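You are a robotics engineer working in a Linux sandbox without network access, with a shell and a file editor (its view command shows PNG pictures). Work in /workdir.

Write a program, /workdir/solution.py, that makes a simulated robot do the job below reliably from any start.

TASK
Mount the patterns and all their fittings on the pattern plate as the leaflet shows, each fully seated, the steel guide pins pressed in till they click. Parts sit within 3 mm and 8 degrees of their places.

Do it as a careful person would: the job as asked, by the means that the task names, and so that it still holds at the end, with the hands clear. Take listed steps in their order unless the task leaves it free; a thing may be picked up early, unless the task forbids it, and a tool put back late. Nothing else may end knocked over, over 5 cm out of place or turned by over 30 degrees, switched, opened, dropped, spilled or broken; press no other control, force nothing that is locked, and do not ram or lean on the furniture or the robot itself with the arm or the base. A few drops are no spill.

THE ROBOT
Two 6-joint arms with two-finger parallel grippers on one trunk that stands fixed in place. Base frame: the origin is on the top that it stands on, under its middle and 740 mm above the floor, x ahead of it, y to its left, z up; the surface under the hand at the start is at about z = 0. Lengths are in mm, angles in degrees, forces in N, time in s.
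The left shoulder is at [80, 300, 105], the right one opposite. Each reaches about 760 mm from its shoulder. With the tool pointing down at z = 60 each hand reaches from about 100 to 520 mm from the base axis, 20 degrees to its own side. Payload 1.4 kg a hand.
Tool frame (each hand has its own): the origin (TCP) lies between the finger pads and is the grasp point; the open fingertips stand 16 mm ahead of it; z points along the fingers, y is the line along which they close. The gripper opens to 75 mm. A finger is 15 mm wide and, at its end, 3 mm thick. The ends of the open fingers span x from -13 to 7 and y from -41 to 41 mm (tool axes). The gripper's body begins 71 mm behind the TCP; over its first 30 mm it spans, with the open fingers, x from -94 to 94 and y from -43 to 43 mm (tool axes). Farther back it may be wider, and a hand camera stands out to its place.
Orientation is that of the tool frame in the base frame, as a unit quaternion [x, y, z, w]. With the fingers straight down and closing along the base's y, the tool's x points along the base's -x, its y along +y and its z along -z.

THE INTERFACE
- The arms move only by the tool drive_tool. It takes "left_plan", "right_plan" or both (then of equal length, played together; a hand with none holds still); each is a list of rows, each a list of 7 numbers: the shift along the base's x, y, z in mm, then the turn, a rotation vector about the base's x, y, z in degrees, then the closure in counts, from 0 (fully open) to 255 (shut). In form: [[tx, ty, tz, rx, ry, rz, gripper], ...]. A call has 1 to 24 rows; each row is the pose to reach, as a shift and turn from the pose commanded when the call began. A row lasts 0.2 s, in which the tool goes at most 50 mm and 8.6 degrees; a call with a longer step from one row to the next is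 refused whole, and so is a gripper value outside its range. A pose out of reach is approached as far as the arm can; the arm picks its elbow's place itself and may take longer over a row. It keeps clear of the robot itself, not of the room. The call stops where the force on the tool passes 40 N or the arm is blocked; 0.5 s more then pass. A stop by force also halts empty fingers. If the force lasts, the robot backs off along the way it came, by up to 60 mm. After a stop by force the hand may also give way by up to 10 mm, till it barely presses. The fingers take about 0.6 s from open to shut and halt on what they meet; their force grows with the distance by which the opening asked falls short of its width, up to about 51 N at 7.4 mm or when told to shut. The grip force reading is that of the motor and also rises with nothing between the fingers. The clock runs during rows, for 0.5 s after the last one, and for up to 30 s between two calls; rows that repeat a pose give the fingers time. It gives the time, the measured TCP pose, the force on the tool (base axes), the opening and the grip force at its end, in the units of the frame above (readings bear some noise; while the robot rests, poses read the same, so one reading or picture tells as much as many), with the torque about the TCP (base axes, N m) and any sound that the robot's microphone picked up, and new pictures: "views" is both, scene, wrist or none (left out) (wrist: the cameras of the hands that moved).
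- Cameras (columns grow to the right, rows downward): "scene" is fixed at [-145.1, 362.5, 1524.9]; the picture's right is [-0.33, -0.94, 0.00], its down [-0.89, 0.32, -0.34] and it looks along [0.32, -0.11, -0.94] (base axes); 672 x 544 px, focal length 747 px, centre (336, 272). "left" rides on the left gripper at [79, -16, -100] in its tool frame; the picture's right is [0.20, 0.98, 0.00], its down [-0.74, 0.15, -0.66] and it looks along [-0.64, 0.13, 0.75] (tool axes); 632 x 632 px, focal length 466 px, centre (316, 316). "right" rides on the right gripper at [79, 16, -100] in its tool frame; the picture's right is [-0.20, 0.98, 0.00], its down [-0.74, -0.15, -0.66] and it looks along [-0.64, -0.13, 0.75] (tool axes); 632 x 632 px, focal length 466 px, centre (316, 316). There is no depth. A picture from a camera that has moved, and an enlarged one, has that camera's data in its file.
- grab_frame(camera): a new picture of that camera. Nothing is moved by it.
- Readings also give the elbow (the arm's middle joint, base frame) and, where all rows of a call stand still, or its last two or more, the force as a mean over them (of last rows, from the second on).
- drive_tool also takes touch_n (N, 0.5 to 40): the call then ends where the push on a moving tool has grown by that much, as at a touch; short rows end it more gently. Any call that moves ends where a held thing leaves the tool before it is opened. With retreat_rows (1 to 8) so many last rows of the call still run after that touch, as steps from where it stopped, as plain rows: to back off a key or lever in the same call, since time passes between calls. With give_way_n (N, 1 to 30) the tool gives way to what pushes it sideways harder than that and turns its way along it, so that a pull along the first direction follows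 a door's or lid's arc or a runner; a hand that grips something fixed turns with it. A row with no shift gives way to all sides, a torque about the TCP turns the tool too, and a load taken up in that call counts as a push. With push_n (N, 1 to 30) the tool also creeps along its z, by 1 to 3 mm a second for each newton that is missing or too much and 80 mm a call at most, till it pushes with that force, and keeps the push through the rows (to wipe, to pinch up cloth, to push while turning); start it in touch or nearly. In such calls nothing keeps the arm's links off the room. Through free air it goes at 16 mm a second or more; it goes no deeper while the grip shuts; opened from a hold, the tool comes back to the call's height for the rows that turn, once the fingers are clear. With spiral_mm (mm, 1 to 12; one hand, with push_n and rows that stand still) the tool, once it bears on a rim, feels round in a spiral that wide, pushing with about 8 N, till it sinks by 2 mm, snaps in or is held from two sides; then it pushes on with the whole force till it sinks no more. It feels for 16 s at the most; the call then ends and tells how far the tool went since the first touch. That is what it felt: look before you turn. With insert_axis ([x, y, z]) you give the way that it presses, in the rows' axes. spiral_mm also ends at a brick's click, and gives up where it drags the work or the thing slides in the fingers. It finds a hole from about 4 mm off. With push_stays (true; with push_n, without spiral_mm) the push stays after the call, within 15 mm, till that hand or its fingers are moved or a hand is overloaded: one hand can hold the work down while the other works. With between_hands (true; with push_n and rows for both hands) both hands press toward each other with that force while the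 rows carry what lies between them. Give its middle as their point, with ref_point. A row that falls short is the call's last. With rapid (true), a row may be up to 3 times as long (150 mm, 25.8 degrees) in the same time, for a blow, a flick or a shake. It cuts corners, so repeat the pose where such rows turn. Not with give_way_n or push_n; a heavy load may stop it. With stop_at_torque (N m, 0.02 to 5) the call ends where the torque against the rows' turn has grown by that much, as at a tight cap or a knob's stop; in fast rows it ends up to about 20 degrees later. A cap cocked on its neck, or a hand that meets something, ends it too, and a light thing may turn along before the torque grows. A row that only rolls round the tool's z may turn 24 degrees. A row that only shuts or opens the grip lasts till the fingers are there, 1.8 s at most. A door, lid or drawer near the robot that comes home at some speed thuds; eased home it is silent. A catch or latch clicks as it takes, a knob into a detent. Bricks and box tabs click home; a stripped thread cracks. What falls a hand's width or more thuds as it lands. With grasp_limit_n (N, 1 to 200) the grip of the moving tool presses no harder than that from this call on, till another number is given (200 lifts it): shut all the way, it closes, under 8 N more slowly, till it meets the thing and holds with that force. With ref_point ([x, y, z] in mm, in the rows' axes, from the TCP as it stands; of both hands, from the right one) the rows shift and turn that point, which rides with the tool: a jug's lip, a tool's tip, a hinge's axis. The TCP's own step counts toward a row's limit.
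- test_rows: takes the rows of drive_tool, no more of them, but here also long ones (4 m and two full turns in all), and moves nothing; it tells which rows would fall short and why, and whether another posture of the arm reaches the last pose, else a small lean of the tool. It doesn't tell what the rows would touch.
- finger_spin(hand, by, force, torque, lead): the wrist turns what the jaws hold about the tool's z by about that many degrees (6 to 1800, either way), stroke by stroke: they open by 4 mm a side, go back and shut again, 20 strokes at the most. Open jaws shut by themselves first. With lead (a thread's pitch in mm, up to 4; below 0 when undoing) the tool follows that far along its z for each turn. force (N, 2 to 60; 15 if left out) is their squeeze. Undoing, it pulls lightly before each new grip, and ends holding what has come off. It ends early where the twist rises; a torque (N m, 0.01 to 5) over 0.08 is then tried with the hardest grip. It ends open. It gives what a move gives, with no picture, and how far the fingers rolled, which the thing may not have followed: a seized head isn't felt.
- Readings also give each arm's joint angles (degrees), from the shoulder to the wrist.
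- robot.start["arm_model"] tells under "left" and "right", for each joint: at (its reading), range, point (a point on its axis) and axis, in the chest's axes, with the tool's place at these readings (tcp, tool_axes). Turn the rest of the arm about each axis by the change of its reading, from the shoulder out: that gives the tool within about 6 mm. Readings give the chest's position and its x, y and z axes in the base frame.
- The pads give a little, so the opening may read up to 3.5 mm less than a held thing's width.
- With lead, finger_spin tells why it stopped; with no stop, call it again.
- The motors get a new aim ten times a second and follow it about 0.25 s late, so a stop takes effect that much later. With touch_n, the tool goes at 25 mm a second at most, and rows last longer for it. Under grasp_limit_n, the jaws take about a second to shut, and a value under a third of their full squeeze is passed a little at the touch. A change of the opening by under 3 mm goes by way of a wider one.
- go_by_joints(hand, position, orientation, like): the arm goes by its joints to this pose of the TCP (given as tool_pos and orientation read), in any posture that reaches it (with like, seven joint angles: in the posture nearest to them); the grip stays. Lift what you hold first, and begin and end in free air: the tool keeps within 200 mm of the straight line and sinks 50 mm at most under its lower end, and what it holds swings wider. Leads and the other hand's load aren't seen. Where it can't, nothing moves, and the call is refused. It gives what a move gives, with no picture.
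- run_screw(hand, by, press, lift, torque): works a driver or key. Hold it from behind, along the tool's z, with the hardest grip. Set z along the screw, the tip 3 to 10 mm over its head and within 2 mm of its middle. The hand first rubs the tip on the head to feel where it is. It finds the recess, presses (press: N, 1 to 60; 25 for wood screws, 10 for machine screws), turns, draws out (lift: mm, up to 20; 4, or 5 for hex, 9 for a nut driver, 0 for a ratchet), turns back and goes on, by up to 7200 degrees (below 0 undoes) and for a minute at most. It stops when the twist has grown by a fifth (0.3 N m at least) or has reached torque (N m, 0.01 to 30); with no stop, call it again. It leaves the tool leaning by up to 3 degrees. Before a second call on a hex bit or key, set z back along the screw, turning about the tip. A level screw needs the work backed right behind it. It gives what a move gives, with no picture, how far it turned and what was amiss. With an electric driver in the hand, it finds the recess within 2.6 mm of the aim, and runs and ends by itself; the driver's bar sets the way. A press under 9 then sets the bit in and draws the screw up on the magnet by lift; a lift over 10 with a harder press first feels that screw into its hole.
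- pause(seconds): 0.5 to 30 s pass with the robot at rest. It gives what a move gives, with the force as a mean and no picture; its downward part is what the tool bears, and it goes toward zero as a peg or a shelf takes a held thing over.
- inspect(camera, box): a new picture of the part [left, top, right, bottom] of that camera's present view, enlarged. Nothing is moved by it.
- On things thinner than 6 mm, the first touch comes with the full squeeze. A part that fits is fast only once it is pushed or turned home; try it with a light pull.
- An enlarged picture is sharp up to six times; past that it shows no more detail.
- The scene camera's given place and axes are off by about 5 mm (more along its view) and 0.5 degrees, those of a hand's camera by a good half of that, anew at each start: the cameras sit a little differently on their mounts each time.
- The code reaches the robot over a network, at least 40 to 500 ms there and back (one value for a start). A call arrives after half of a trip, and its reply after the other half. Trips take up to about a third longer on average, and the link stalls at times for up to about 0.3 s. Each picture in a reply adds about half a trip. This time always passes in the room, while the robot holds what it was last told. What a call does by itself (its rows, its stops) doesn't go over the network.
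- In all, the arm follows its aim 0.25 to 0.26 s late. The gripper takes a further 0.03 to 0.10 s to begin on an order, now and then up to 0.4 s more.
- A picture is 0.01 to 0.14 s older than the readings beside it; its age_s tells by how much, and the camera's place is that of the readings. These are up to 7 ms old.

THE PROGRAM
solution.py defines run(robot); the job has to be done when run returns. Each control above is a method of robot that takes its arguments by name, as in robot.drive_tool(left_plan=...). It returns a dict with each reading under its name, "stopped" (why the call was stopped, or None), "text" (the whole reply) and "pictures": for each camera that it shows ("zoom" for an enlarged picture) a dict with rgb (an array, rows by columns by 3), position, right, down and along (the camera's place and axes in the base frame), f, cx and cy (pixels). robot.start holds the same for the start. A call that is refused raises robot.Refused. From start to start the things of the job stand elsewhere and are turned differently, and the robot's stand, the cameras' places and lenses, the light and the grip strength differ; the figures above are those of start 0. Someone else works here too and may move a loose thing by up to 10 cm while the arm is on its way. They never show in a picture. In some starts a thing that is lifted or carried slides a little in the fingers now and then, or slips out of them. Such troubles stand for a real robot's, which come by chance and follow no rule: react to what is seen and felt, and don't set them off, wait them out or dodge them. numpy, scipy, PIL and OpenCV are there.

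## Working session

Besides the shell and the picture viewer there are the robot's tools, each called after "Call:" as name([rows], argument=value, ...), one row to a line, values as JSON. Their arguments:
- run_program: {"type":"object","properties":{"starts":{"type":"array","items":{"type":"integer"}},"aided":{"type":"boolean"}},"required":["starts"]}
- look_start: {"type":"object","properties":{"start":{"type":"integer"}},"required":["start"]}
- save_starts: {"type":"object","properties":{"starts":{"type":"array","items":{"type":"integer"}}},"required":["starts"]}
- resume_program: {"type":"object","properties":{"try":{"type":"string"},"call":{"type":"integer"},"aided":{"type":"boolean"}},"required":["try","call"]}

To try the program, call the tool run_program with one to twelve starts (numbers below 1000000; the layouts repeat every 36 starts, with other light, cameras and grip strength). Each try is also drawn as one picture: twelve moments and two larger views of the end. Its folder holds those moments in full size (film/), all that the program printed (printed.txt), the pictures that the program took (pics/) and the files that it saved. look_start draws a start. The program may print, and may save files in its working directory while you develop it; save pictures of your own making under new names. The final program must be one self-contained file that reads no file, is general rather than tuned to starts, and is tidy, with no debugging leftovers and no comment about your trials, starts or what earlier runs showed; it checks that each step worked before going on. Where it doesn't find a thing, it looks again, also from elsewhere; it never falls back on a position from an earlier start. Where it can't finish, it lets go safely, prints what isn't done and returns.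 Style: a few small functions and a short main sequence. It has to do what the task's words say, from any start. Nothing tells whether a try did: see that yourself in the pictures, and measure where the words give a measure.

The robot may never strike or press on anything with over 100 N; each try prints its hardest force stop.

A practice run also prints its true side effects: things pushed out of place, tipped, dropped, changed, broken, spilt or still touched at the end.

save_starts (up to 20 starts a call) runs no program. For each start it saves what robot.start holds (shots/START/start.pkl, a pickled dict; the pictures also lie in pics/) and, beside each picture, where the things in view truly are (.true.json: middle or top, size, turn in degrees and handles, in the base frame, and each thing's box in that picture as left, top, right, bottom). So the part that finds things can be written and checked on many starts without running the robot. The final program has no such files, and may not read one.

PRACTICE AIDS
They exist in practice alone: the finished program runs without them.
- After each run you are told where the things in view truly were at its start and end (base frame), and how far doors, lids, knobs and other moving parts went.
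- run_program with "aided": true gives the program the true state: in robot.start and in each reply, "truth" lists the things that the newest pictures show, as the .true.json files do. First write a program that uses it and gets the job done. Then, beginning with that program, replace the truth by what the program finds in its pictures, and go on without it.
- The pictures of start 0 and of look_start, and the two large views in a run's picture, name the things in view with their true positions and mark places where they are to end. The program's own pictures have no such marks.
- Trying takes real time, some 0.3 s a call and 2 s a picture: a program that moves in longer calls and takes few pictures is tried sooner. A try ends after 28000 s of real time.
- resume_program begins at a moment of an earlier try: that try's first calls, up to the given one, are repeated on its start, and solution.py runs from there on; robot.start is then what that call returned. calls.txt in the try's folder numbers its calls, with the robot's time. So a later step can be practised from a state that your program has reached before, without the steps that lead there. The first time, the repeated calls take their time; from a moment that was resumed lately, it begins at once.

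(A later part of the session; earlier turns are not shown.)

```bash
cd /workdir && cat src/a_geom.py src/b_shapes.py src/c_vision.py
```

```text
"""Mount the patterns and their fittings on the pattern plate, in the leaflet's order.

Lengths are in mm and angles in degrees. A pose is a 4 x 4 matrix; joints are
(yaw, shoulder, elbow, wrist pitch, wrist swing, roll).
"""
from collections import Counter
from contextlib import suppress
from dataclasses import dataclass, replace
from functools import cache, cached_property
from itertools import chain, islice, product

import cv2
import numpy as np
from numpy.linalg import inv, norm
from scipy.optimize import least_squares
from scipy.spatial import ConvexHull
from scipy.spatial.transform import Rotation

# ---------------------------------------------------------------- geometry

X, Y, Z = 0, 1, 2


def rot(axis, degrees):
    """Rotation matrices about one axis, for any array of angles."""
    angle = np.radians(degrees)
    i, j = (axis + 1) % 3, (axis + 2) % 3
    R = np.zeros(np.shape(angle) + (3, 3))
    R[..., axis, axis] = 1
    R[..., i, i] = R[..., j, j] = np.cos(angle)
    R[..., j, i], R[..., i, j] = np.sin(angle), -np.sin(angle)
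    return R


def pose(p=(0, 0, 0), R=np.eye(3)):
    T = np.zeros(np.broadcast_shapes(np.shape(R)[:-2], np.shape(p)[:-1]) + (4, 4))
    T[..., :3, :3], T[..., :3, 3], T[..., 3, 3] = R, p, 1
    return T


def flat(x, y, z=0, yaw=0):
    return pose((x, y, z), rot(Z, yaw))


def lifted(T, dz):
    return pose(np.multiply.outer(dz, (0, 0, 1))) @ T


def apply(T, points):
    return np.asarray(points, float) @ np.swapaxes(T[..., :3, :3], -1, -2) + T[..., None, :3, 3]


def twist(d):
    """The pose of a shift and a rotation vector."""
    d = np.asarray(d, float)
    turns = Rotation.from_rotvec(d[..., 3:].reshape(-1, 3), degrees=True).as_matrix()
    return pose(d[..., :3], turns.reshape(d.shape[:-1] + (3, 3)))


def untwist(T):
    return np.concatenate([T[..., :3, 3], Rotation.from_matrix(T[..., :3, :3]).as_rotvec(degrees=True)], -1)


def gap(A, B):
    """Shift and turn from pose A to pose B, in the axes they are given in."""
    return untwist(pose(B[..., :3, 3] - A[..., :3, 3], B[..., :3, :3] @ np.swapaxes(A[..., :3, :3], -1, -2)))


def yaw_of(T):
    return np.degrees(np.arctan2(T[0, 1] * -1, T[1, 1]))


# -------------------------------------------------------------- kinematics

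SHOULDER, UPPER_ARM, FOREARM, WRIST, HAND = (20, 0, 105), 264, (-60, 0, 245), 74, (44, 0, 166.3)


def links(q):
    """Poses of upper arm, forearm, wrist and tool in the frame of an arm's foot."""
    q = np.asarray(q, float)
    upper = pose(R=rot(Z, q[..., 0])) @ pose(SHOULDER, rot(Y, q[..., 1]))
    fore = upper @ pose((0, 0, UPPER_ARM), rot(Y, q[..., 2]))
    wrist = fore @ pose(FOREARM, rot(Y, q[..., 3]))
    return upper, fore, wrist, wrist @ pose((0, 0, WRIST), rot(X, q[..., 4]) @ rot(Z, q[..., 5])) @ pose(HAND)


def joints_for(T):
    """Joints that put the tool at T, in the frame of an arm's foot; NaN where it is too far."""
    R = T[..., :3, :3]
    w = T[..., :3, 3] - R @ HAND
    yaw = np.degrees(np.arctan2(w[..., 1], w[..., 0]))
    M = rot(Z, -yaw) @ R
    pitch = np.arctan2(M[..., 0, 2], M[..., 2, 2]) % (2 * np.pi)
    r = np.hypot(w[..., 0], w[..., 1]) - SHOULDER[0] - WRIST * np.sin(pitch)
    z = w[..., 2] - SHOULDER[2] - WRIST * np.cos(pitch)
    fore = norm(FOREARM)
    cosine = (r * r + z * z - UPPER_ARM ** 2 - fore ** 2) / (2 * UPPER_ARM * fore)
    bend = np.arccos(np.where(abs(cosine) < 1, cosine, np.nan))
    shoulder = np.arctan2(r, z) - np.arctan2(fore * np.sin(bend), UPPER_ARM + fore * np.cos(bend))
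    elbow = bend + np.arctan2(-FOREARM[0], FOREARM[2])
    swing, roll = np.arcsin(np.clip(-M[..., 1, 2], -1, 1)), np.arctan2(M[..., 1, 0], M[..., 1, 1])
    return np.degrees(np.stack([np.radians(yaw), shoulder, elbow, pitch - shoulder - elbow, swing, roll], -1))


def pointing(yaw, tilt):
    """Fingers down, leaning by tilt toward the heading yaw, and closing across it."""
    return rot(Z, yaw) @ rot(Y, 180 - np.asarray(tilt))


# ------------------------------------------------------------------ shapes

PLATE_TOP, RECESS_FLOOR, PLAY, RACK_TOP = 20, 14, 0.85, 20
RING = rot(Z, np.arange(0, 360, 10))[:, :, X]


def circle(x, y, radius, z=0):
    return RING * radius + (x, y, z)


def hull(points):
    return cv2.convexHull(points[:, :2].astype(np.float32), returnPoints=False)[:, 0]


def box(x, y, length, width, corner=0.01):
    """The four corner circles of a rounded rectangle."""
    return [(x + i * (length / 2 - corner), y + j * (width / 2 - corner), corner) for i in (-1, 1) for j in (-1, 1)]


def border(circles, grow=0):
    """The convex outline round some circles, counter-clockwise."""
    points = np.vstack([circle(x, y, r + grow) for x, y, r in circles])
    return points[hull(points)]


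def slab(circles, top, bottom=0, bevel=1):
    return np.vstack([border(circles, grow) + (0, 0, z) for grow, z in ((0, bottom), (0, top - bevel), (-bevel, top))])


def lathe(*profile):
    return np.vstack([circle(0, 0, r, z) for r, z in profile])


def arch(radius, width, bottom, top):
    half = circle(0, 0, radius)[:19]
    side = np.vstack([np.c_[half[:, X], half[:, Z], half[:, Y] + top - radius], [(-radius, 0, bottom), (radius, 0, bottom)]])
    return np.vstack([side + (0, y, 0) for y in (-width / 2, width / 2)])


def pin(colour, radius, *profile):
    peg = profile[0][1]
    return Shape(colour, [lathe(*profile), lathe((radius - 1, 0), (radius, 1), (radius, peg))], None, 0, peg)


@dataclass
class Shape:
    colour: str
    solids: list  # convex point sets, the foot at z = 0
    hole: tuple = None  # x, z and radius of the mouth of its hole
    symmetry: int = 360  # the least turn after which it looks the same; 0 if it is round
    peg: float = 0  # the length of its peg, if it is a pin

    @cached_property
    def corners(self):
        points = np.vstack(self.solids)
        return points[ConvexHull(points).vertices]

    @cached_property
    def faces(self):
        """For each solid, the planes round it."""
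        return [np.unique(ConvexHull(solid).equations.round(3), axis=0) for solid in self.solids]

    @cached_property
    def centre(self):
        return (self.corners.min(0) + self.corners.max(0)) / 2

    @cached_property
    def probes(self):
        """Its corners, and points round its foot."""
        foot = self.corners[hull(self.corners[:, :2])] * (1, 1, 0)
        return np.vstack([self.corners[::3], between(foot, *along(foot, 6))[:0 if self.peg else None]])

    @cached_property
    def stances(self):
        """Its poses at rest on a level, with its centre over the origin: upright, and for a pin lying."""
        turns = [np.eye(3)]
        if self.peg:
            (shoulder, low), (tip, high) = self.solids[0][[0, len(RING)]][:, [X, Z]]
            turns.append(rot(Y, 90 + np.degrees(np.arctan2(shoulder - tip, high - low))))
        return [pose(np.append(-(R @ self.centre)[:2], -(self.corners @ R[Z]).min()), R) for R in turns]


SHAPES = {
    "sprue base": Shape("yellow", [slab([(0, 0, 23)], 25)], (0, 25, 7), 0),
    "runner bar": Shape("yellow", [slab(box(-8.5, 0, 124, 18, 1.2), 20, 0, 1.5), slab([(53.5, 0, 17)], 23)], (53.5, 23, 7)),
    "gate block": Shape("yellow", [slab(box(0, 0, 18, 26, 1.2), 18)], None, 180),
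    "flange pattern": Shape("red", [slab([(0, 0, 26), (37, 0, 11), (-37, 0, 11)], 18), slab([(0, 0, 19)], 34, 18),
                                    slab([(37, 0, 7.3)], 21, 18), slab([(-37, 0, 7.3)], 21, 18)], (0, 34, 7), 180),
    "wheel pattern": Shape("red", [slab([(0, 0, 28)], 28, 0, 2), slab([(0, 0, 14)], 31, 27)], (0, 31, 7), 0),
    "bearing pattern": Shape("red", [slab(box(0, 0, 92, 36, 1.2), 16), arch(24, 29.6, 16, 50),
                                     slab([(36.6, 0, 7)], 20, 16), slab([(-36.6, 0, 7)], 20, 16)], None, 180),
    "lever pattern": Shape("red", [slab([(-22.5, 0, 22), (32.5, 0, 12)], 18), slab([(-22.5, 0, 17)], 31, 18),
                                   slab([(32.5, 0, 8.4)], 24.5, 18)], (-22.5, 31, 7)),
    "core print": pin("black", 6.2, (11.5, 11), (10.5, 30), (9.5, 31)),
    "sprue pin": pin("green", 6.2, (13.5, 11), (10.5, 80), (9.5, 81)),
    "riser pin": pin("blue", 6.2, (15, 11), (13.5, 53), (11, 59), (6, 61.5), (1, 62)),
    "guide pin": pin("steel", 5, (8, 12), (8, 52), (4, 64)),
    "bush": Shape("black", [slab([(0, 0, 14)], 14.5)], (0, 14.5, 5.7), 0),
    "plate": Shape("white", [slab(box(0, 0, 380, 220), PLATE_TOP, 0, 0)]),
    "rack": Shape("wood", [slab(box(0, 0, 253, 122), RACK_TOP, 0, 0)], None, 180),
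    "leaflet": Shape("white", [np.array([(147 * s, y, 263 * s) for s in (k / 20, (k + 1) / 20) for y in (-210, 210)])
                               for k in range(20)] + [slab(box(95, 0, 190, 420), 3, 0, 0)]),
}
RACK_HOLES = [(x, y, RACK_TOP) for x in (-97.5, -32.5, 32.5, 97.5) for y in (-32.5, 32.5)]
BUSHES = [(163, 83), (-163, -83)]

# Where the parts of leaflet steps 2 to 4 lie on the plate: x, y and turn.
RECESSES = [
    ("runner bar", 94.5, 0, 0), ("runner bar", -94.5, 0, 180), ("sprue base", 0, 0, 0),
    ("flange pattern", -78, 62, 0), ("wheel pattern", 78, 64, 0),
    ("bearing pattern", -78, -55, 0), ("lever pattern", 100.5, -58.5, 0),
    *[("gate block", x, y, 0) for x in (-78, 78) for y in (-22.8, 22.8)],
]
WANTED = Counter(kind for kind, *_ in RECESSES) + Counter({"core print": 3, "sprue pin": 1, "riser pin": 2, "guide pin": 2})


def along(polygon, step):
    """Evenly spaced places on a closed polygon: for each, its side and how far along it lies."""
    lengths = norm(np.roll(polygon, -1, 0) - polygon, axis=1) + 1e-9
    ends = np.cumsum(lengths)
    places = np.arange(step / 2, ends[-1], step)
    side = np.searchsorted(ends, places)
    return side, 1 - (ends[side] - places) / lengths[side]


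def between(polygon, side, share):
    return polygon[side] + (np.roll(polygon, -1, 0) - polygon)[side] * share[:, None]


def normals(polygon):
    """Outward normals of the sides of a counter-clockwise polygon."""
    d = (np.roll(polygon, -1, 0) - polygon)[:, :2]
    return np.c_[d[:, Y], -d[:, X]] / (norm(d, axis=1, keepdims=True) + 1e-9)


def outside(polygon, points):
    """About how far the points lie outside a convex polygon; negative inside."""
    n = normals(polygon)
    return (points[:, :2] @ n.T - (n * polygon[:, :2]).sum(1)).max(1)


def recess_edge():
    """Points round the blue recess in the plate's top, and their outward directions."""
    feet = [apply(flat(x, y, 0, turn), solid[solid[:, Z] == 0])
            for kind, x, y, turn in RECESSES for solid in SHAPES[kind].solids]
    outlines = [border([(x, y, PLAY) for x, y, _ in foot]) for foot in feet if len(foot)]
    points, outward = [], []
    for outline in outlines:
        side, share = along(outline, 3)
        p = between(outline, side, share)
        free = np.all([outside(other, p) > 2 for other in outlines if other is not outline], 0)
        points.append(p[free] + (0, 0, PLATE_TOP))
        outward.append(normals(outline)[side][free])
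    return np.vstack(points), np.pad(np.vstack(outward), ((0, 0), (0, 1)))


RECESS_EDGE, RECESS_OUTWARD = recess_edge()


@dataclass(eq=False)
class Thing:
    kind: str
    pose: np.ndarray
    floor: float = -10  # what lies below this height is sunk into something
    score: float = 0

    @property
    def shape(self):
        return SHAPES[self.kind]

    @property
    def solids(self):
        return [apply(self.pose, solid) for solid in self.shape.solids]

    @property
    def middle(self):
        return apply(self.pose, [self.shape.centre])[0]

    @property
    def corners(self):
        return apply(self.pose, self.shape.corners)


def block(xs, ys, z):
    return [(x, y, z) for x in xs for y in ys]


def gripper_solids(opening):
    """The fingers and the body of a gripper in its tool frame, as pairs of rectangles."""
    cuts = [(16, -9, 3), (-12, -32, 8), (-59, -90, 25)]
    fingers = [[block((back, 5), (side * opening / 2, side * (opening / 2 + thick)), z) for z, back, thick in pair]
               for side in (-1, 1) for pair in (cuts[:2], cuts[1:])]
    half = max(45, opening / 2 + 32)
    return np.array(fingers + [[block((-100, 6), (-half, half), z) for z in (-59, -95)]], float)


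# ------------------------------------------------------------------ vision


def tint(rgb, colour):
    """How strongly pixels show a colour: about 0 for the table, 1 or more for a part."""
    r, g, b = np.moveaxis(np.log(rgb + 8), -1, 0)
    if colour == "red":
        return (r - g - 0.3) / 0.6
    if colour == "yellow":
        return (g - b - 0.3) / 0.7
    if colour == "blue":
        return (b - r + 0.1) / 0.5
    if colour == "green":
        return (g - r + 0.1) / 0.7
    if colour == "black":
        return -r
    if colour == "wood":
        return 2 * r - b
    return g + (b - r)


class View:
    """A picture with the true pose of its camera."""

    def __init__(self, picture, camera):
        self.rgb = cv2.GaussianBlur(picture["rgb"].astype(np.float32), (0, 0), 0.7)
        self.focal, self.centre = picture["f"], np.array([picture["cx"], picture["cy"]]) - 0.5
        self.camera = camera
        self.open = np.ones(self.rgb.shape[:2], np.uint8)

    def local(self, points):
        return (points - self.camera[:3, 3]) @ self.camera[:3, :3]

    def pixels(self, local):
        return self.centre + self.focal * local[..., :2] / np.maximum(local[..., 2:], 5)

    def project(self, points):
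        return self.pixels(self.local(points))

    def ground(self, uv, z):
        """Where the rays of these pixels meet the level z."""
        rays = np.insert((np.asarray(uv) - self.centre) / self.focal, 2, 1, -1) @ self.camera[:3, :3].T
        return self.camera[:3, 3] + rays * (z - self.camera[Z, 3]) / np.minimum(rays[..., 2:], -1e-3)

    def paint(self, image, solids, value, margin=0):
        for solid in solids:
            local = self.local(solid.reshape(-1, 3))
            ahead, behind = local[local[:, Z] > 20], local[local[:, Z] <= 20, None]
            if len(ahead):
                cut = ahead + (behind - ahead) * (20 - ahead[:, Z:]) / (behind - ahead)[..., Z:]
                uv = self.pixels(np.vstack([ahead, *cut])).clip(-8000, 8000)
                corners = np.round(uv[hull(uv)] * 4).astype(np.int32)
                cv2.fillConvexPoly(image, corners, value, shift=2)
                if margin:
                    cv2.polylines(image, [corners], True, value, 2 * margin, shift=2)
        return image


def read(image, uv, smooth=cv2.INTER_NEAREST):
    """The image's values at these pixels; 0 beyond its edge."""
    flat_uv = uv.reshape(-1, uv.shape[-2], 2).astype(np.float32)
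    return cv2.remap(image, flat_uv, None, smooth).reshape(uv.shape[:-1] + image.shape[2:])


@dataclass
class Edges:
    points: np.ndarray  # in the thing's own frame
    outward: np.ndarray  # in the picture
    coloured: np.ndarray  # whether the thing's colour ends there


def part_edges(view, thing):
    """A thing's silhouette and its bore, without the rims of tops that are seen so flat that they mirror."""
    shape, eye = thing.shape, (inv(thing.pose) @ view.camera)[:3, 3]
    curves = shape.solids + ([circle(shape.hole[0], 0, shape.hole[2], shape.hole[1] - 0.5)] if shape.hole else [])
    pixels = [view.project(apply(thing.pose, curve)) for curve in curves]
    orders = [hull(uv) for uv in pixels]
    polygons = [uv[order] for uv, order in zip(pixels, orders)]
    rows = []
    for k, polygon in enumerate(polygons):
        side, share = along(polygon, np.clip(np.ptp(polygon, axis=0).max() / 30, 1.5, 4))
        solid = k < len(shape.solids)
        free = np.ones(len(side), bool)
        for j in range(len(shape.solids) * solid):
            free &= (j == k) | (outside(polygons[j], between(polygon, side, share)) > 1)
        coloured = solid and shape.colour != "steel" and (k == 0 or shape.hole is not None or shape.symmetry > 0)
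        points = between(curves[k][orders[k]], side, share)
        steepness = (eye - points)[:, Z] / norm(eye - points, axis=1)
        free &= (abs(steepness - 0.22) > 0.22) | (points[:, Z] < curves[k][:, Z].max() - 1.6)
        rows.append(np.c_[points, normals(polygon)[side], np.full(len(side), coloured)][free])
    rows = np.vstack(rows)
    rows = rows[apply(thing.pose, rows[:, :3])[:, Z] > thing.floor]
    return Edges(rows[:, :3], rows[:, 3:5], rows[:, 5] > 0)


def plate_edges(view, plate):
    """The recess and the rim of the plate's top."""
    rim = border(box(0, 0, 380, 220))
    side, share = along(rim, 6)
    points = np.vstack([RECESS_EDGE, between(rim, side, share) + (0, 0, PLATE_TOP)])
    outward = np.vstack([RECESS_OUTWARD, np.pad(normals(rim)[side], ((0, 0), (0, 1)))])
    tangent = view.project(apply(plate.pose, points + outward @ rot(Z, 90))) - view.project(apply(plate.pose, points))
    tangent /= norm(tangent, axis=1, keepdims=True) + 1e-9
    return Edges(points, np.c_[tangent[:, Y], -tangent[:, X]], np.arange(len(points)) < len(RECESS_EDGE))


def edge_offsets(view, uv, edges, colour, reach):
    """How far outward the picture's edge lies from each pixel, and whether there is one."""
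    steps = np.arange(-reach - 3, reach + 3.1, 0.5)
    profile = read(view.rgb, uv[:, None] + edges.outward[:, None] * steps[:, None], cv2.INTER_LINEAR)
    light = (profile + 30) ** 2.3
    slope = 43 * norm(np.gradient(light, axis=1), axis=2) / light.mean((1, 2))[:, None]
    shade = tint(profile, colour)
    ends = np.clip((np.roll(shade, 5, 1) - np.roll(shade, -5, 1)) / 0.4, 0, 1)
    peak = (slope >= np.roll(slope, 1, 1)) & (slope >= np.roll(slope, -1, 1)) & (abs(steps) <= reach)
    worth = peak * np.minimum(slope, 4) * np.where(edges.coloured[:, None], ends, 1)
    best = (worth * np.exp(-(steps / reach) ** 2)).argmax(1).clip(1, len(steps) - 2)
    before, at, after = (slope[np.arange(len(uv)), best + k] for k in (-1, 0, 1))
    offset = steps[best] + 0.5 * np.clip((before - after) / (2 * (before - 2 * at + after) - 1e-6), -1, 1)
    return offset, worth[np.arange(len(uv)), best] > 1


def unhidden(view, thing, others):
    """A map of where a thing's outline is hidden (0), has its own colour behind it (1), or stands out (2)."""
    others, mask = [t for t in others if t is not thing], 2 * view.open
    view.paint(mask, [solid for t in others if t.shape.colour == thing.shape.colour for solid in t.solids], 1)
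    points = np.vstack([view.camera[:3, 3], np.maximum(thing.corners, (-np.inf, -np.inf, thing.floor))])
    for other in others:
        local = np.insert(apply(inv(other.pose), points), 3, 1, 1)
        view.paint(mask, [solid for solid, faces in zip(other.solids, other.shape.faces) if (local @ faces.T).min(0).max() < -2], 0)
    return cv2.erode(mask * view.open, np.ones((5, 5)), borderValue=0)


def edge_pulls(view, thing, visible, reach, axes):
    """For each visible point of a thing's outline: how a move of the thing shifts it, and where the edge lies."""
    edges = (plate_edges if thing.kind == "plate" else part_edges)(view, thing)
    points = apply(thing.pose, edges.points)
    if not len(points):
        return np.zeros((0, 10))
    uv, local = view.project(points), view.local(points)
    sight = read(visible, uv)
    edges.coloured &= sight == 2
    offset, found = edge_offsets(view, uv, edges, "blue" if thing.kind == "plate" else thing.shape.colour, reach)
    counted = edges.coloured | (thing.shape.colour == "steel")
    pull = np.c_[edges.outward, -(edges.outward * local[:, :2]).sum(1) / local[:, Z]] * view.focal / local[:, 2:]
    pull = pull @ view.camera[:3, :3].T @ axes[:3, :3]
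    rows = np.c_[pull, np.radians(np.cross(apply(inv(axes), points), pull)), offset, found & (counted | (reach < 6)),
                 counted, np.maximum(1, 0.5 * view.focal / local[:, Z])]
    return rows[(sight > 0) & (local[:, Z] > 30)]


@dataclass
class Fit:
    move: np.ndarray
    count: int  # points of the outline that lie on an edge in the picture
    misses: int  # points that should do so, but don't
    spread: np.ndarray  # covariance of shift and turn

    @property
    def share(self):
        return self.count / max(self.count + self.misses, 1)


def fit(view, things, sigma, reach, axes=None, others=()):
    """The move that puts the outlines of some things, together, onto the edges in the picture.

    sigma tells how far they may be off, as shift and turn in the frame `axes`.
    """
    axes = pose(things[0].middle) if axes is None else axes
    masks = [unhidden(view, thing, others) for thing in things]
    prior, moved, move = np.diag(1 / np.square(sigma, dtype=float)), np.zeros(6), np.eye(4)
    for reach in [*np.geomspace(reach, 2, 2 + int(np.log2(reach))), 2]:
        rows = np.vstack([edge_pulls(view, replace(t, pose=move @ t.pose), m, reach, axes) for t, m in zip(things, masks)])
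        if len(rows) < 8:
            return Fit(np.eye(4), 0, 0, inv(prior))
        J, (offset, found, counted, tolerance) = rows[:, :6], rows[:, 6:].T
        step = np.zeros(6)
        for scale in np.maximum(reach / np.array([1, 2, 3, 4, 4]), 0.6):
            weight = found / (1 + ((offset - J @ step) / scale) ** 2) ** 2 / (2 * scale) ** 2
            information = J.T @ (J * weight[:, None]) + prior
            step = np.linalg.solve(information, J.T @ (weight * offset) - prior @ moved)
        moved += step
        move = axes @ twist(moved) @ inv(axes)
    on_edge = found * (abs(offset - J @ step) < tolerance)
    return Fit(move, int(on_edge @ counted), int((1 - on_edge) @ counted), inv(information))


def best_fit(view, thing, starts, sigma, reach, axes=None, others=()):
    """The best of the fits of a thing that begin with one of some moves; of like ones the first."""
    others, fits = [t for t in others if t is not thing], []
    for start in starts:
        found = fit(view, [replace(thing, pose=start @ thing.pose)], sigma, reach, axes, others)
        fits.append(replace(found, move=found.move @ start))
    return fits[np.argmax([f.share * min(f.count / 40, 1) - 0.03 * (k > 0) for k, f in enumerate(fits)])]


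def along_sight(view, thing, distances):
    """Shifts that bring a thing nearer to the camera."""
    ray = view.camera[:3, 3] - thing.middle
    return pose(np.outer(distances, ray / norm(ray)))


def contrast(view, image, poses, inner, outer):
    """For each pose, by how much the image is higher at the inner points than at the outer ones."""
    scores = []
    for chunk in np.array_split(poses, 1 + len(poses) // 2000):
        within, beyond = (view.project(apply(chunk, points)) for points in (inner, outer))
        steps = (read(image, within) - read(image, beyond)).clip(-0.6, 0.6)
        scores.append((steps * read(view.open, within) * read(view.open, beyond)).mean(1))
    return np.concatenate(scores)


def recess_match(view, poses):
    blue = cv2.GaussianBlur(tint(view.rgb, "blue").clip(0, 1), (0, 0), 2)
    return contrast(view, blue, poses, *((RECESS_EDGE + RECESS_OUTWARD * d)[::4] for d in (-5, 6)))


def leaflet_match(view, poses):
    slope = pose(R=rot(Y, -60.8))
    sheet = border(box(150, 0, 300, 420))
    side, share = along(sheet, 30)
    edge, outward = between(sheet, side, share), np.pad(normals(sheet)[side], ((0, 0), (0, 1)))
    return contrast(view, tint(view.rgb, "white"), poses, *(apply(slope, edge + outward * d) for d in (-9, 9)))


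def grid(*ranges):
    """All combinations of values from the ranges, each given as first, last and step."""
    return np.stack(np.meshgrid(*[np.arange(a, b + step / 2, step) for a, b, step in ranges]), -1).reshape(-1, len(ranges))


def best_place(view, kind, match, guesses):
    """The thing at the best of some guesses (x, y, turn), refined."""
    for finer in (np.zeros((1, 3)), grid((-14, 14, 2), (-14, 14, 2), (-4, 4, 1))):
        guesses = guesses + finer
        poses = pose(np.insert(guesses[:, :2], 2, 0, 1), rot(Z, guesses[:, 2]))
        scores = match(view, poses)
        guesses = guesses[[scores.argmax()]]
    return Thing(kind, poses[scores.argmax()], score=scores.max())


def find_plate(view):
    """The plate's rough pose, sought round the blue in the picture."""
    places = np.insert(grid((150, 620, 8), (-600, 600, 8)), 2, PLATE_TOP, 1)
    blue = read(tint(view.rgb, "blue") * view.open, view.project(places))
    places = places[np.argsort(-blue)[:500], :2]
    return best_place(view, "plate", recess_match, np.array([(x, y, yaw) for x, y in places for yaw in range(0, 360, 5)]))


def find_leaflet(view):
    return best_place(view, "leaflet", leaflet_match, grid((450, 750, 12), (-600, 600, 12), (-24, 24, 4)))


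def find_table(view):
    """How far the wooden top reaches: lowest and highest x and y."""
    xs, ys = np.arange(-400, 1300, 10), np.arange(-1400, 1400, 10)
    uv = view.project(np.stack(np.broadcast_arrays(xs[:, None], ys, 0), -1))
    chroma = np.diff(np.log(read(view.rgb, uv) + 8), axis=2)
    near = chroma[(xs > 0) & (xs < 500)][:, abs(ys) < 400].reshape(-1, 2)
    wood = norm(chroma - np.median(near[near.sum(1) < -0.25], 0), axis=2) < 0.11
    wood = cv2.morphologyEx(wood.astype(np.uint8), cv2.MORPH_OPEN, np.ones((3, 3)))
    spans = [values[wood.sum(axis) > 18] for values, axis in ((xs, 1), (ys, 0))]
    return np.array([max(np.split(span, 1 + np.flatnonzero(np.diff(span) > 250)), key=len)[[0, -1]] for span in spans]).T
```

```bash
cd /workdir && cat src/d_arm.py src/e_room.py
```

```text
# -------------------------------------------------------------------- arms

STIFFNESS = np.array([1.4, 1.4, 1.4, 0.175, 0.175, 0.175])  # of the joints, in N m per degree
TREMBLE = np.array([0.5, 1.2, -1.7, 1.1, 0.6, 0.6])  # a swing of the aim that breaks their friction
TUCKED = np.array([0, -20, 85, 70, 0, 0])
FOLDED = np.array([0, -30, 75, 75, 0, 0])
SAFE_FOLD, MOST_FOLD = 163, 188  # between these, the hand may or may not meet its own arm
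WIDE_OPEN = 75
RANDOM = np.random.default_rng(0)


class Failure(Exception):
    """A step did not work; it may be tried again."""


class OutOfReach(Failure):
    """A move ended early, at a joint's limit or close to the robot's own body."""


def camera_pose(picture):
    axes = np.array([picture["right"], picture["down"], picture["along"]]).T
    return pose(picture["position"], Rotation.from_matrix(axes).as_matrix())


def column(x, y, radius, bottom, top):
    return lathe((radius, bottom), (radius, top))[::3] + (x, y, 0)


def fold(q):
    """How far the hand is folded back toward its own arm."""
    return q[..., 2] + 0.42 * q[..., 3] + 9 * np.cos(np.radians(q[..., 5]))


class Arm:
    """One arm, with the errors of its foot, its joints and its camera mount as far as they are known."""

    def __init__(self, robot, name):
        self.robot, self.name = robot, name
        self.side = 1 if name == "left" else -1
        self.foot = pose((60, 300 * self.side, 0))
        self.low = np.array([-160 - 12 * self.side, -88, 24, -87, -87, -117])
        self.high = np.array([160 - 12 * self.side, 116, 173, 87, 87, 117])
        self.shunned = []  # joint settings of moves that have not worked
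        model = robot.start["arm_model"][name]
        tool = pose(np.add(model["tcp"], robot.start["chest position"]), np.transpose(model["tool_axes"]))
        self.lens = robot.start["pictures"][name]
        self.mount = twist(untwist(inv(tool) @ camera_pose(self.lens)))
        self.errors = np.zeros(18)
        self.note(robot.start)
        self.aim, self.rest, self.opening = self.q, self.q, WIDE_OPEN
        self.held = None  # the thing in the hand
        self.taken = self.hold = np.eye(4)  # its pose in the tool frame: as it was taken, and as last seen
        self.proof = 0  # on how many points of its outline that rests

    def note(self, reply):
        a, s = reply[self.name + "_joint angles"], self.side
        self.q = np.array([-s * a[0], a[1], a[3], a[4], s * (90 - a[5]), -s * a[6]])
        self.refine(pose(reply[self.name + "_tool_pos"], links(self.q)[3][:3, :3]))
        self.width = reply[self.name + "_grip_width"]
        self.reply = reply

    def refine(self, tool):
        """Work out the joints from a reading of the tool's pose, which is finer than their own."""
        q = joints_for(inv(self.foot) @ tool)
        self.q = self.q if np.isnan(q).any() else q

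    def frames(self, q, errors=None):
        errors = self.errors if errors is None else errors
        return [self.foot @ twist(errors[:6]) @ T for T in links(q + errors[6:12])]

    def tool(self, q=None):
        return self.frames(self.q if q is None else q)[3]

    def camera(self, q, errors=None):
        errors = self.errors if errors is None else errors
        return self.frames(q, errors)[3] @ self.mount @ twist(errors[12:])

    def joints(self, T, spare=3):
        """Joint readings at which the tool is truly at T; NaN where it can't be."""
        q = joints_for(inv(self.foot @ twist(self.errors[:6])) @ T) - self.errors[6:12]
        return np.where((self.leeway(q) > spare).all(-1, keepdims=True), q, np.nan)

    def leeway(self, q):
        """How far each joint is from its limit, then how far the fold is, and the wrist from the foot's axis."""
        wrist = np.sin(np.radians(np.cumsum(q[..., 1:4], -1) - (0, 13.8, 0))) @ (UPPER_ARM, norm(FOREARM), WRIST)
        return np.concatenate([np.minimum(q - self.low, self.high - q), np.stack([MOST_FOLD - fold(q), (wrist - 15) / 3], -1)], -1)

    def above(self, T, height, straight=15):
        """A tool pose over T: straight up at first, then drawn back if the hand leans, and eased if the wrist is at its end."""
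        T = pose(T[..., :3, Z] * (1, 1, 0) * -0.6 * max(height - straight, 0) + (0, 0, height)) @ T
        q = np.nan_to_num(joints_for(inv(self.foot @ twist(self.errors[:6])) @ T) - self.errors[6:12])
        ease = np.clip(3 * (q[..., 3] - self.high[3] + 4.5), 0, 0.6 * height)
        return pose(T[..., :3, 3], rot(Z, q[..., 0]) @ rot(Y, -ease) @ rot(Z, -q[..., 0]) @ T[..., :3, :3])

    def may_fold(self, way, spare):
        """Ask the robot whether the arm can go through these joint settings, with its elbow bent a little more."""
        way = way * (0, 1, 1, 1, 1, 1) + (self.aim[0], 0, spare, 0, 0, 0)
        corners = np.array([self.aim, way[0]])
        lead = [corners[0], *(corners - (0, 0, 0, 15, 0, 0) - np.outer(corners[:, 2] > 100, (0, 0, 20, 0, 0, 0))), way[0]]
        rows = np.vstack([blend(lead, np.r_[0.5, np.linspace(1, 2, 15), 2.4, 2.8]), way])
        return "fall short" not in self.robot.test_rows(**self.rows(rows))["text"]

    def rows(self, path):
        closure = np.clip(3.4 * (WIDE_OPEN - self.opening), 0, 255)
        return {self.name + "_plan": np.c_[gap(links(self.aim)[3], links(path)[3]), np.full(len(path), closure)].tolist()}

    def solids(self, q):
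        """Rough solids round the arm, for what it hides and what it may bump; all but the last four are its upper arm."""
        upper, fore, wrist, tool = self.frames(q)
        return [*(apply(upper, column(0, 0, 46, z, z + 58)) for z in range(-45, 300, 58)), apply(fore, column(-35, 0, 62, -35, 270)),
                apply(wrist, column(0, 0, 50, -30, 95)), apply(tool, column(-44, 0, 36, -200, -95)),
                apply(tool, column(88, -18 * self.side, 20, -132, -96))]

    def drive(self, path):
        """Send the joints through the path, a row for each entry."""
        for first in range(0, len(path), 24):
            rows = path[first:first + 24]
            try:
                self.note(self.robot.drive_tool(**self.rows(rows)))
            except self.robot.Refused as refusal:
                raise Failure("the robot refused a move") from refusal
            stopped, short = self.reply["stopped"], "out of reach" in self.reply["text"]
            self.aim = self.q if stopped or short else rows[-1]
            if self.held and (self.width < 6 or "left the tool" in str(stopped)):
                raise Failure("it slipped out of the fingers")
            if short:
                raise OutOfReach("the hand can't reach there")
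            if stopped and "left the tool" not in stopped:
                raise Failure("the arm met something")

    def follow(self, *legs, speed=40, rest=2):
        """Run along joint paths one after the other, easing in and out of each."""
        rows, start = [], self.aim
        for leg in legs:
            leg = np.vstack([start, leg])
            dense = blend(leg, np.linspace(0, len(leg) - 1, 200))
            T = links(dense)[3]
            steps = gap(T[:-1], T[1:])
            loads = [norm(steps[:, :3], axis=1) / speed, norm(steps[:, 3:], axis=1) / 7, abs(np.diff(dense, axis=0)).max(1) / 7]
            effort = np.cumsum(np.r_[0, np.max(loads, 0) + 1e-6])
            ramp = np.arange(int(effort[-1] + 1.2) + (2 if effort[-1] > 1 else 0))
            pace = np.minimum(np.minimum(ramp, ramp[::-1]) + 1, 3)
            rows.append(blend(dense, np.interp(np.cumsum(pace) / pace.sum() * effort[-1], effort, np.arange(200))))
            start = leg[-1]
        self.drive(np.vstack(rows + [start] * rest))

    def line(self, T, shares):
        """Joints on the straight way from the aim to T."""
        here = self.tool(self.aim)
        steps = gap(here, T) * shares[:, None]
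        path = self.joints(pose(here[:3, 3] + steps[:, :3], twist(steps)[:, :3, :3] @ here[:3, :3]), 0)
        if np.isnan(path).any():
            raise OutOfReach("the hand can't reach there")
        return path

    def glide(self, *poses):
        """Move the tool straight through some poses."""
        for T in poses:
            self.follow(self.line(T, np.linspace(0.2, 1, 5)), rest=0)

    def withdraw(self):
        """Lift the tool a little: straight up where the arm can, else by folding it."""
        try:
            self.glide(lifted(self.tool(), 30))
        except Failure:
            self.follow(self.q + (TUCKED - self.q) * (0, 0.12, 0.04, 0.06, 0, 0))

    def creep(self, T, moving=3, strong=2, fading=10):
        """Move the tool to T over some rows, with a tremble that is strong at first and then fades."""
        rows = np.arange(strong + fading)
        swing = (-1) ** rows * np.interp(rows, (strong, rows[-1]), (1, 0))
        for size in (1, 0.5, 0.2):
            with suppress(OutOfReach):
                return self.drive(self.line(T, np.minimum((rows + 1) / moving, 1)) + np.outer(size * swing, TREMBLE))
        raise OutOfReach("the hand can't reach there")

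    def settle(self, T, tolerance, tries=3):
        """Creep to T in free air, and learn from where the arm comes to rest how far it sags."""
        for _ in range(tries):
            self.creep(T)
            miss = gap(self.tool(), T)
            print("      settle", miss)  #DBG
            self.aim = self.aim + (self.q - self.aim) * (0.9 if norm(miss[:3]) > 2 else 0.6)
            if norm(miss[:3] * (1, 1, 0.7)) < tolerance:
                return

    def pressing(self, T, point, force):
        """The aim with which the tool, held up at T, presses straight down at a point."""
        q = self.joints(T, 0)
        levers = (apply(self.tool(q + 0.01 * np.eye(6)) @ inv(T), [point])[:, 0, Z] - point[Z]) / np.radians(10)
        return self.tool(q - force * levers / STIFFNESS)

    def grip(self, opening):
        self.opening = opening
        self.drive(np.array([self.aim] * 2))

    def blank_view(self, q):
        """What the open hand's camera would have before it with these joints, but for the picture."""
        view = View(self.lens, self.camera(q))
        view.paint(view.open, apply(self.tool(q), gripper_solids(WIDE_OPEN)), 0)
        return view

    def look(self, others=()):
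        """A picture of the hand's camera, in which the robot itself is masked."""
        picture = self.robot.grab_frame(camera=self.name)["pictures"][self.name]
        self.refine(camera_pose(picture) @ inv(self.mount))
        view = View(picture, self.camera(self.q))
        view.arm, view.q = self, self.q
        if self.held:
            self.held.pose = self.tool() @ self.hold
        view.paint(view.open, apply(self.tool(), gripper_solids(self.width)), 0, 3)
        view.paint(view.open, self.solids(self.q)[:-4] + list(others), 0)
        return view


def blend(path, at):
    """Points of a path at fractional indices."""
    return np.stack([np.interp(at, np.arange(len(path)), values) for values in np.transpose(path)], -1)


# --------------------------------------------------------------- obstacles

MAP_CORNER, MAP_SIZE = np.array([-400, -1000]), (2000, 1400)
MAST = [column(0, 0, 55, 0, 50), column(0, 0, 42, 50, 130)] + [column(-20 * k, 0, 32, 100 + 54 * k, 170 + 60 * k) for k in range(11)]
FEET = [column(60, y, *size) for y in (300, -300) for size in ((38, 0, 60), (48, 60, 150))]
SOLES = [slab(box(60, y, 72, 200), 2) for y in (300, -300)]


def surface(solid, step):
    """Points on the sides of a solid that is given as two rectangles."""
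    rings = []
    for share in np.linspace(0, 1, 2 + int(norm(solid[0] - solid[1], axis=1).min() / step)):
        ring = (solid[0] + share * (solid[1] - solid[0]))[[0, 1, 3, 2]]
        rings += [ring, between(ring, *along(ring, step))]
    return np.vstack(rings)


def gripper_probes(opening):
    """Points on the fingertips, and on the rest of the gripper."""
    solids = gripper_solids(opening)
    underside = np.insert(grid((-90, 0, 15), (-40, 40, 16)), 2, -59, 1)
    return np.vstack([surface(s, 5) for s in solids[[0, 2]]]), np.vstack([surface(s, 14) for s in solids[[1, 3, 4]]] + [underside])


class Room:
    """The heights of all that stands on the table, and of the underside of what hangs over it."""

    def __init__(self, solids, hanging=()):
        self.solids = sorted(solids, key=lambda s: s[:, Z].max())
        self.hanging, self.maps = sorted(hanging, key=lambda s: -s[:, Z].min()), {}

    def levels(self, margin, rise):
        if (margin, rise) not in self.maps:
            floor, ceiling = self.maps[margin, rise] = [np.full(MAP_SIZE, z, np.int16) for z in (min(rise, 8), 5000)]
            marks = [(floor, s, s[:, Z].max() + rise + 0.99) for s in self.solids] + [(ceiling, s, s[:, Z].min() - margin) for s in self.hanging]
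            for levels, solid, z in marks:
                corners = np.round((solid[hull(solid[:, :2]), :2] - MAP_CORNER) * 4).astype(np.int32)
                cv2.fillConvexPoly(levels, corners, int(z), shift=2)
                cv2.polylines(levels, [corners], True, int(z), int(2 * margin), shift=2)
        return self.maps[margin, rise]

    def headroom(self, points, margin, rise):
        """How far each set of points is from coming too near: by a margin to the sides, or by a rise above anything."""
        cells = (np.nan_to_num(points[..., :2]) - MAP_CORNER + 0.5).astype(int).clip(0, (MAP_SIZE[1] - 1, MAP_SIZE[0] - 1))
        floor, ceiling = (levels[cells[..., Y], cells[..., X]] for levels in self.levels(margin, rise))
        return np.minimum(points[..., Z] - floor, ceiling - points[..., Z]).min(-1)

    def clear(self, points, margin, rise=None):
        return self.headroom(points, margin, margin if rise is None else rise) >= 0

    def admits(self, arm, q, opening, margin, load=None, rise=None):
        """For each set of joints, whether the arm and its load (points in the tool frame) keep the margin."""
        good = ~np.isnan(q).any(-1)
        tips, rest = gripper_probes(opening)
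        for points, extra, above_all in ((tips, 0, rise), (load, 0, rise), (rest, 2, None)):
            if points is not None and good.any():
                good[good] = self.clear(apply(arm.tool(q[good]), points), margin + extra, above_all)
        if good.any():
            good[good] = self.clear(np.concatenate(arm.solids(q[good])[-4:], -2), margin + 2)
        return good


def routes(arm, start, goal):
    """Joint paths from start to goal, the low ones first and then ever higher and wider ones."""
    def raised(q, share):
        return q + share * (TUCKED - q) * (0, 1, 1, 1, 0.5, 0)

    yield [goal]
    ends = arm.tool(np.array([start, goal]))
    for rise in (0, 20, 45, 80):
        yield [*arm.joints(lifted(ends, ends[:, Z, 3].max() + rise - ends[:, Z, 3])), goal]
    for share in (0.1, 0.2, 0.35, 0.6, 1):
        yield [raised((start + goal) / 2, share), goal]
        yield [raised(start, share), raised(goal, share), goal]
    for _ in range(40):
        yield [raised(q, RANDOM.uniform(0.1, 1)) + RANDOM.normal(0, (8, 8, 8, 8, 20, 20)) for q in (start, goal)] + [goal]


def find_route(arm, room, goal, load=None):
    """The corners of a path that keeps well clear of everything once it has left its ends."""
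    for margin, leeway in ((16, 5), (8, 5), (3, 5), (8, 30), (8, 70)):
        for route in routes(arm, arm.q, goal):
            corners = np.vstack([arm.q, route])
            if not (arm.leeway(corners[1:-1]) > 0).all() or (fold(corners[1:-1]) > SAFE_FOLD).any():
                continue
            lengths = np.r_[0, np.cumsum(abs(np.diff(corners, axis=0)) @ (9, 8, 6, 4, 3, 1.5) + 1)]
            path = blend(corners, np.interp(np.arange(0, lengths[-1], 18), lengths, np.arange(len(corners))))
            if fold(path).max() > max(SAFE_FOLD, *fold(corners)) + 0.5:
                continue
            place = arm.tool(path)[:, :3, 3]
            gone, left = norm(place - place[0], axis=1), norm(place - place[-1], axis=1)
            checked = ((gone > leeway) | (place[:, Z] < place[0, Z] - 5)) & (left > 5)
            near = np.minimum(gone, left) < 30
            if room.admits(arm, path[checked & ~near], arm.opening, margin, load).all() \
                    and room.admits(arm, path[checked & near], arm.opening, 2, load).all():
                return corners[1:]
    raise Failure("no free way for the arm")
```

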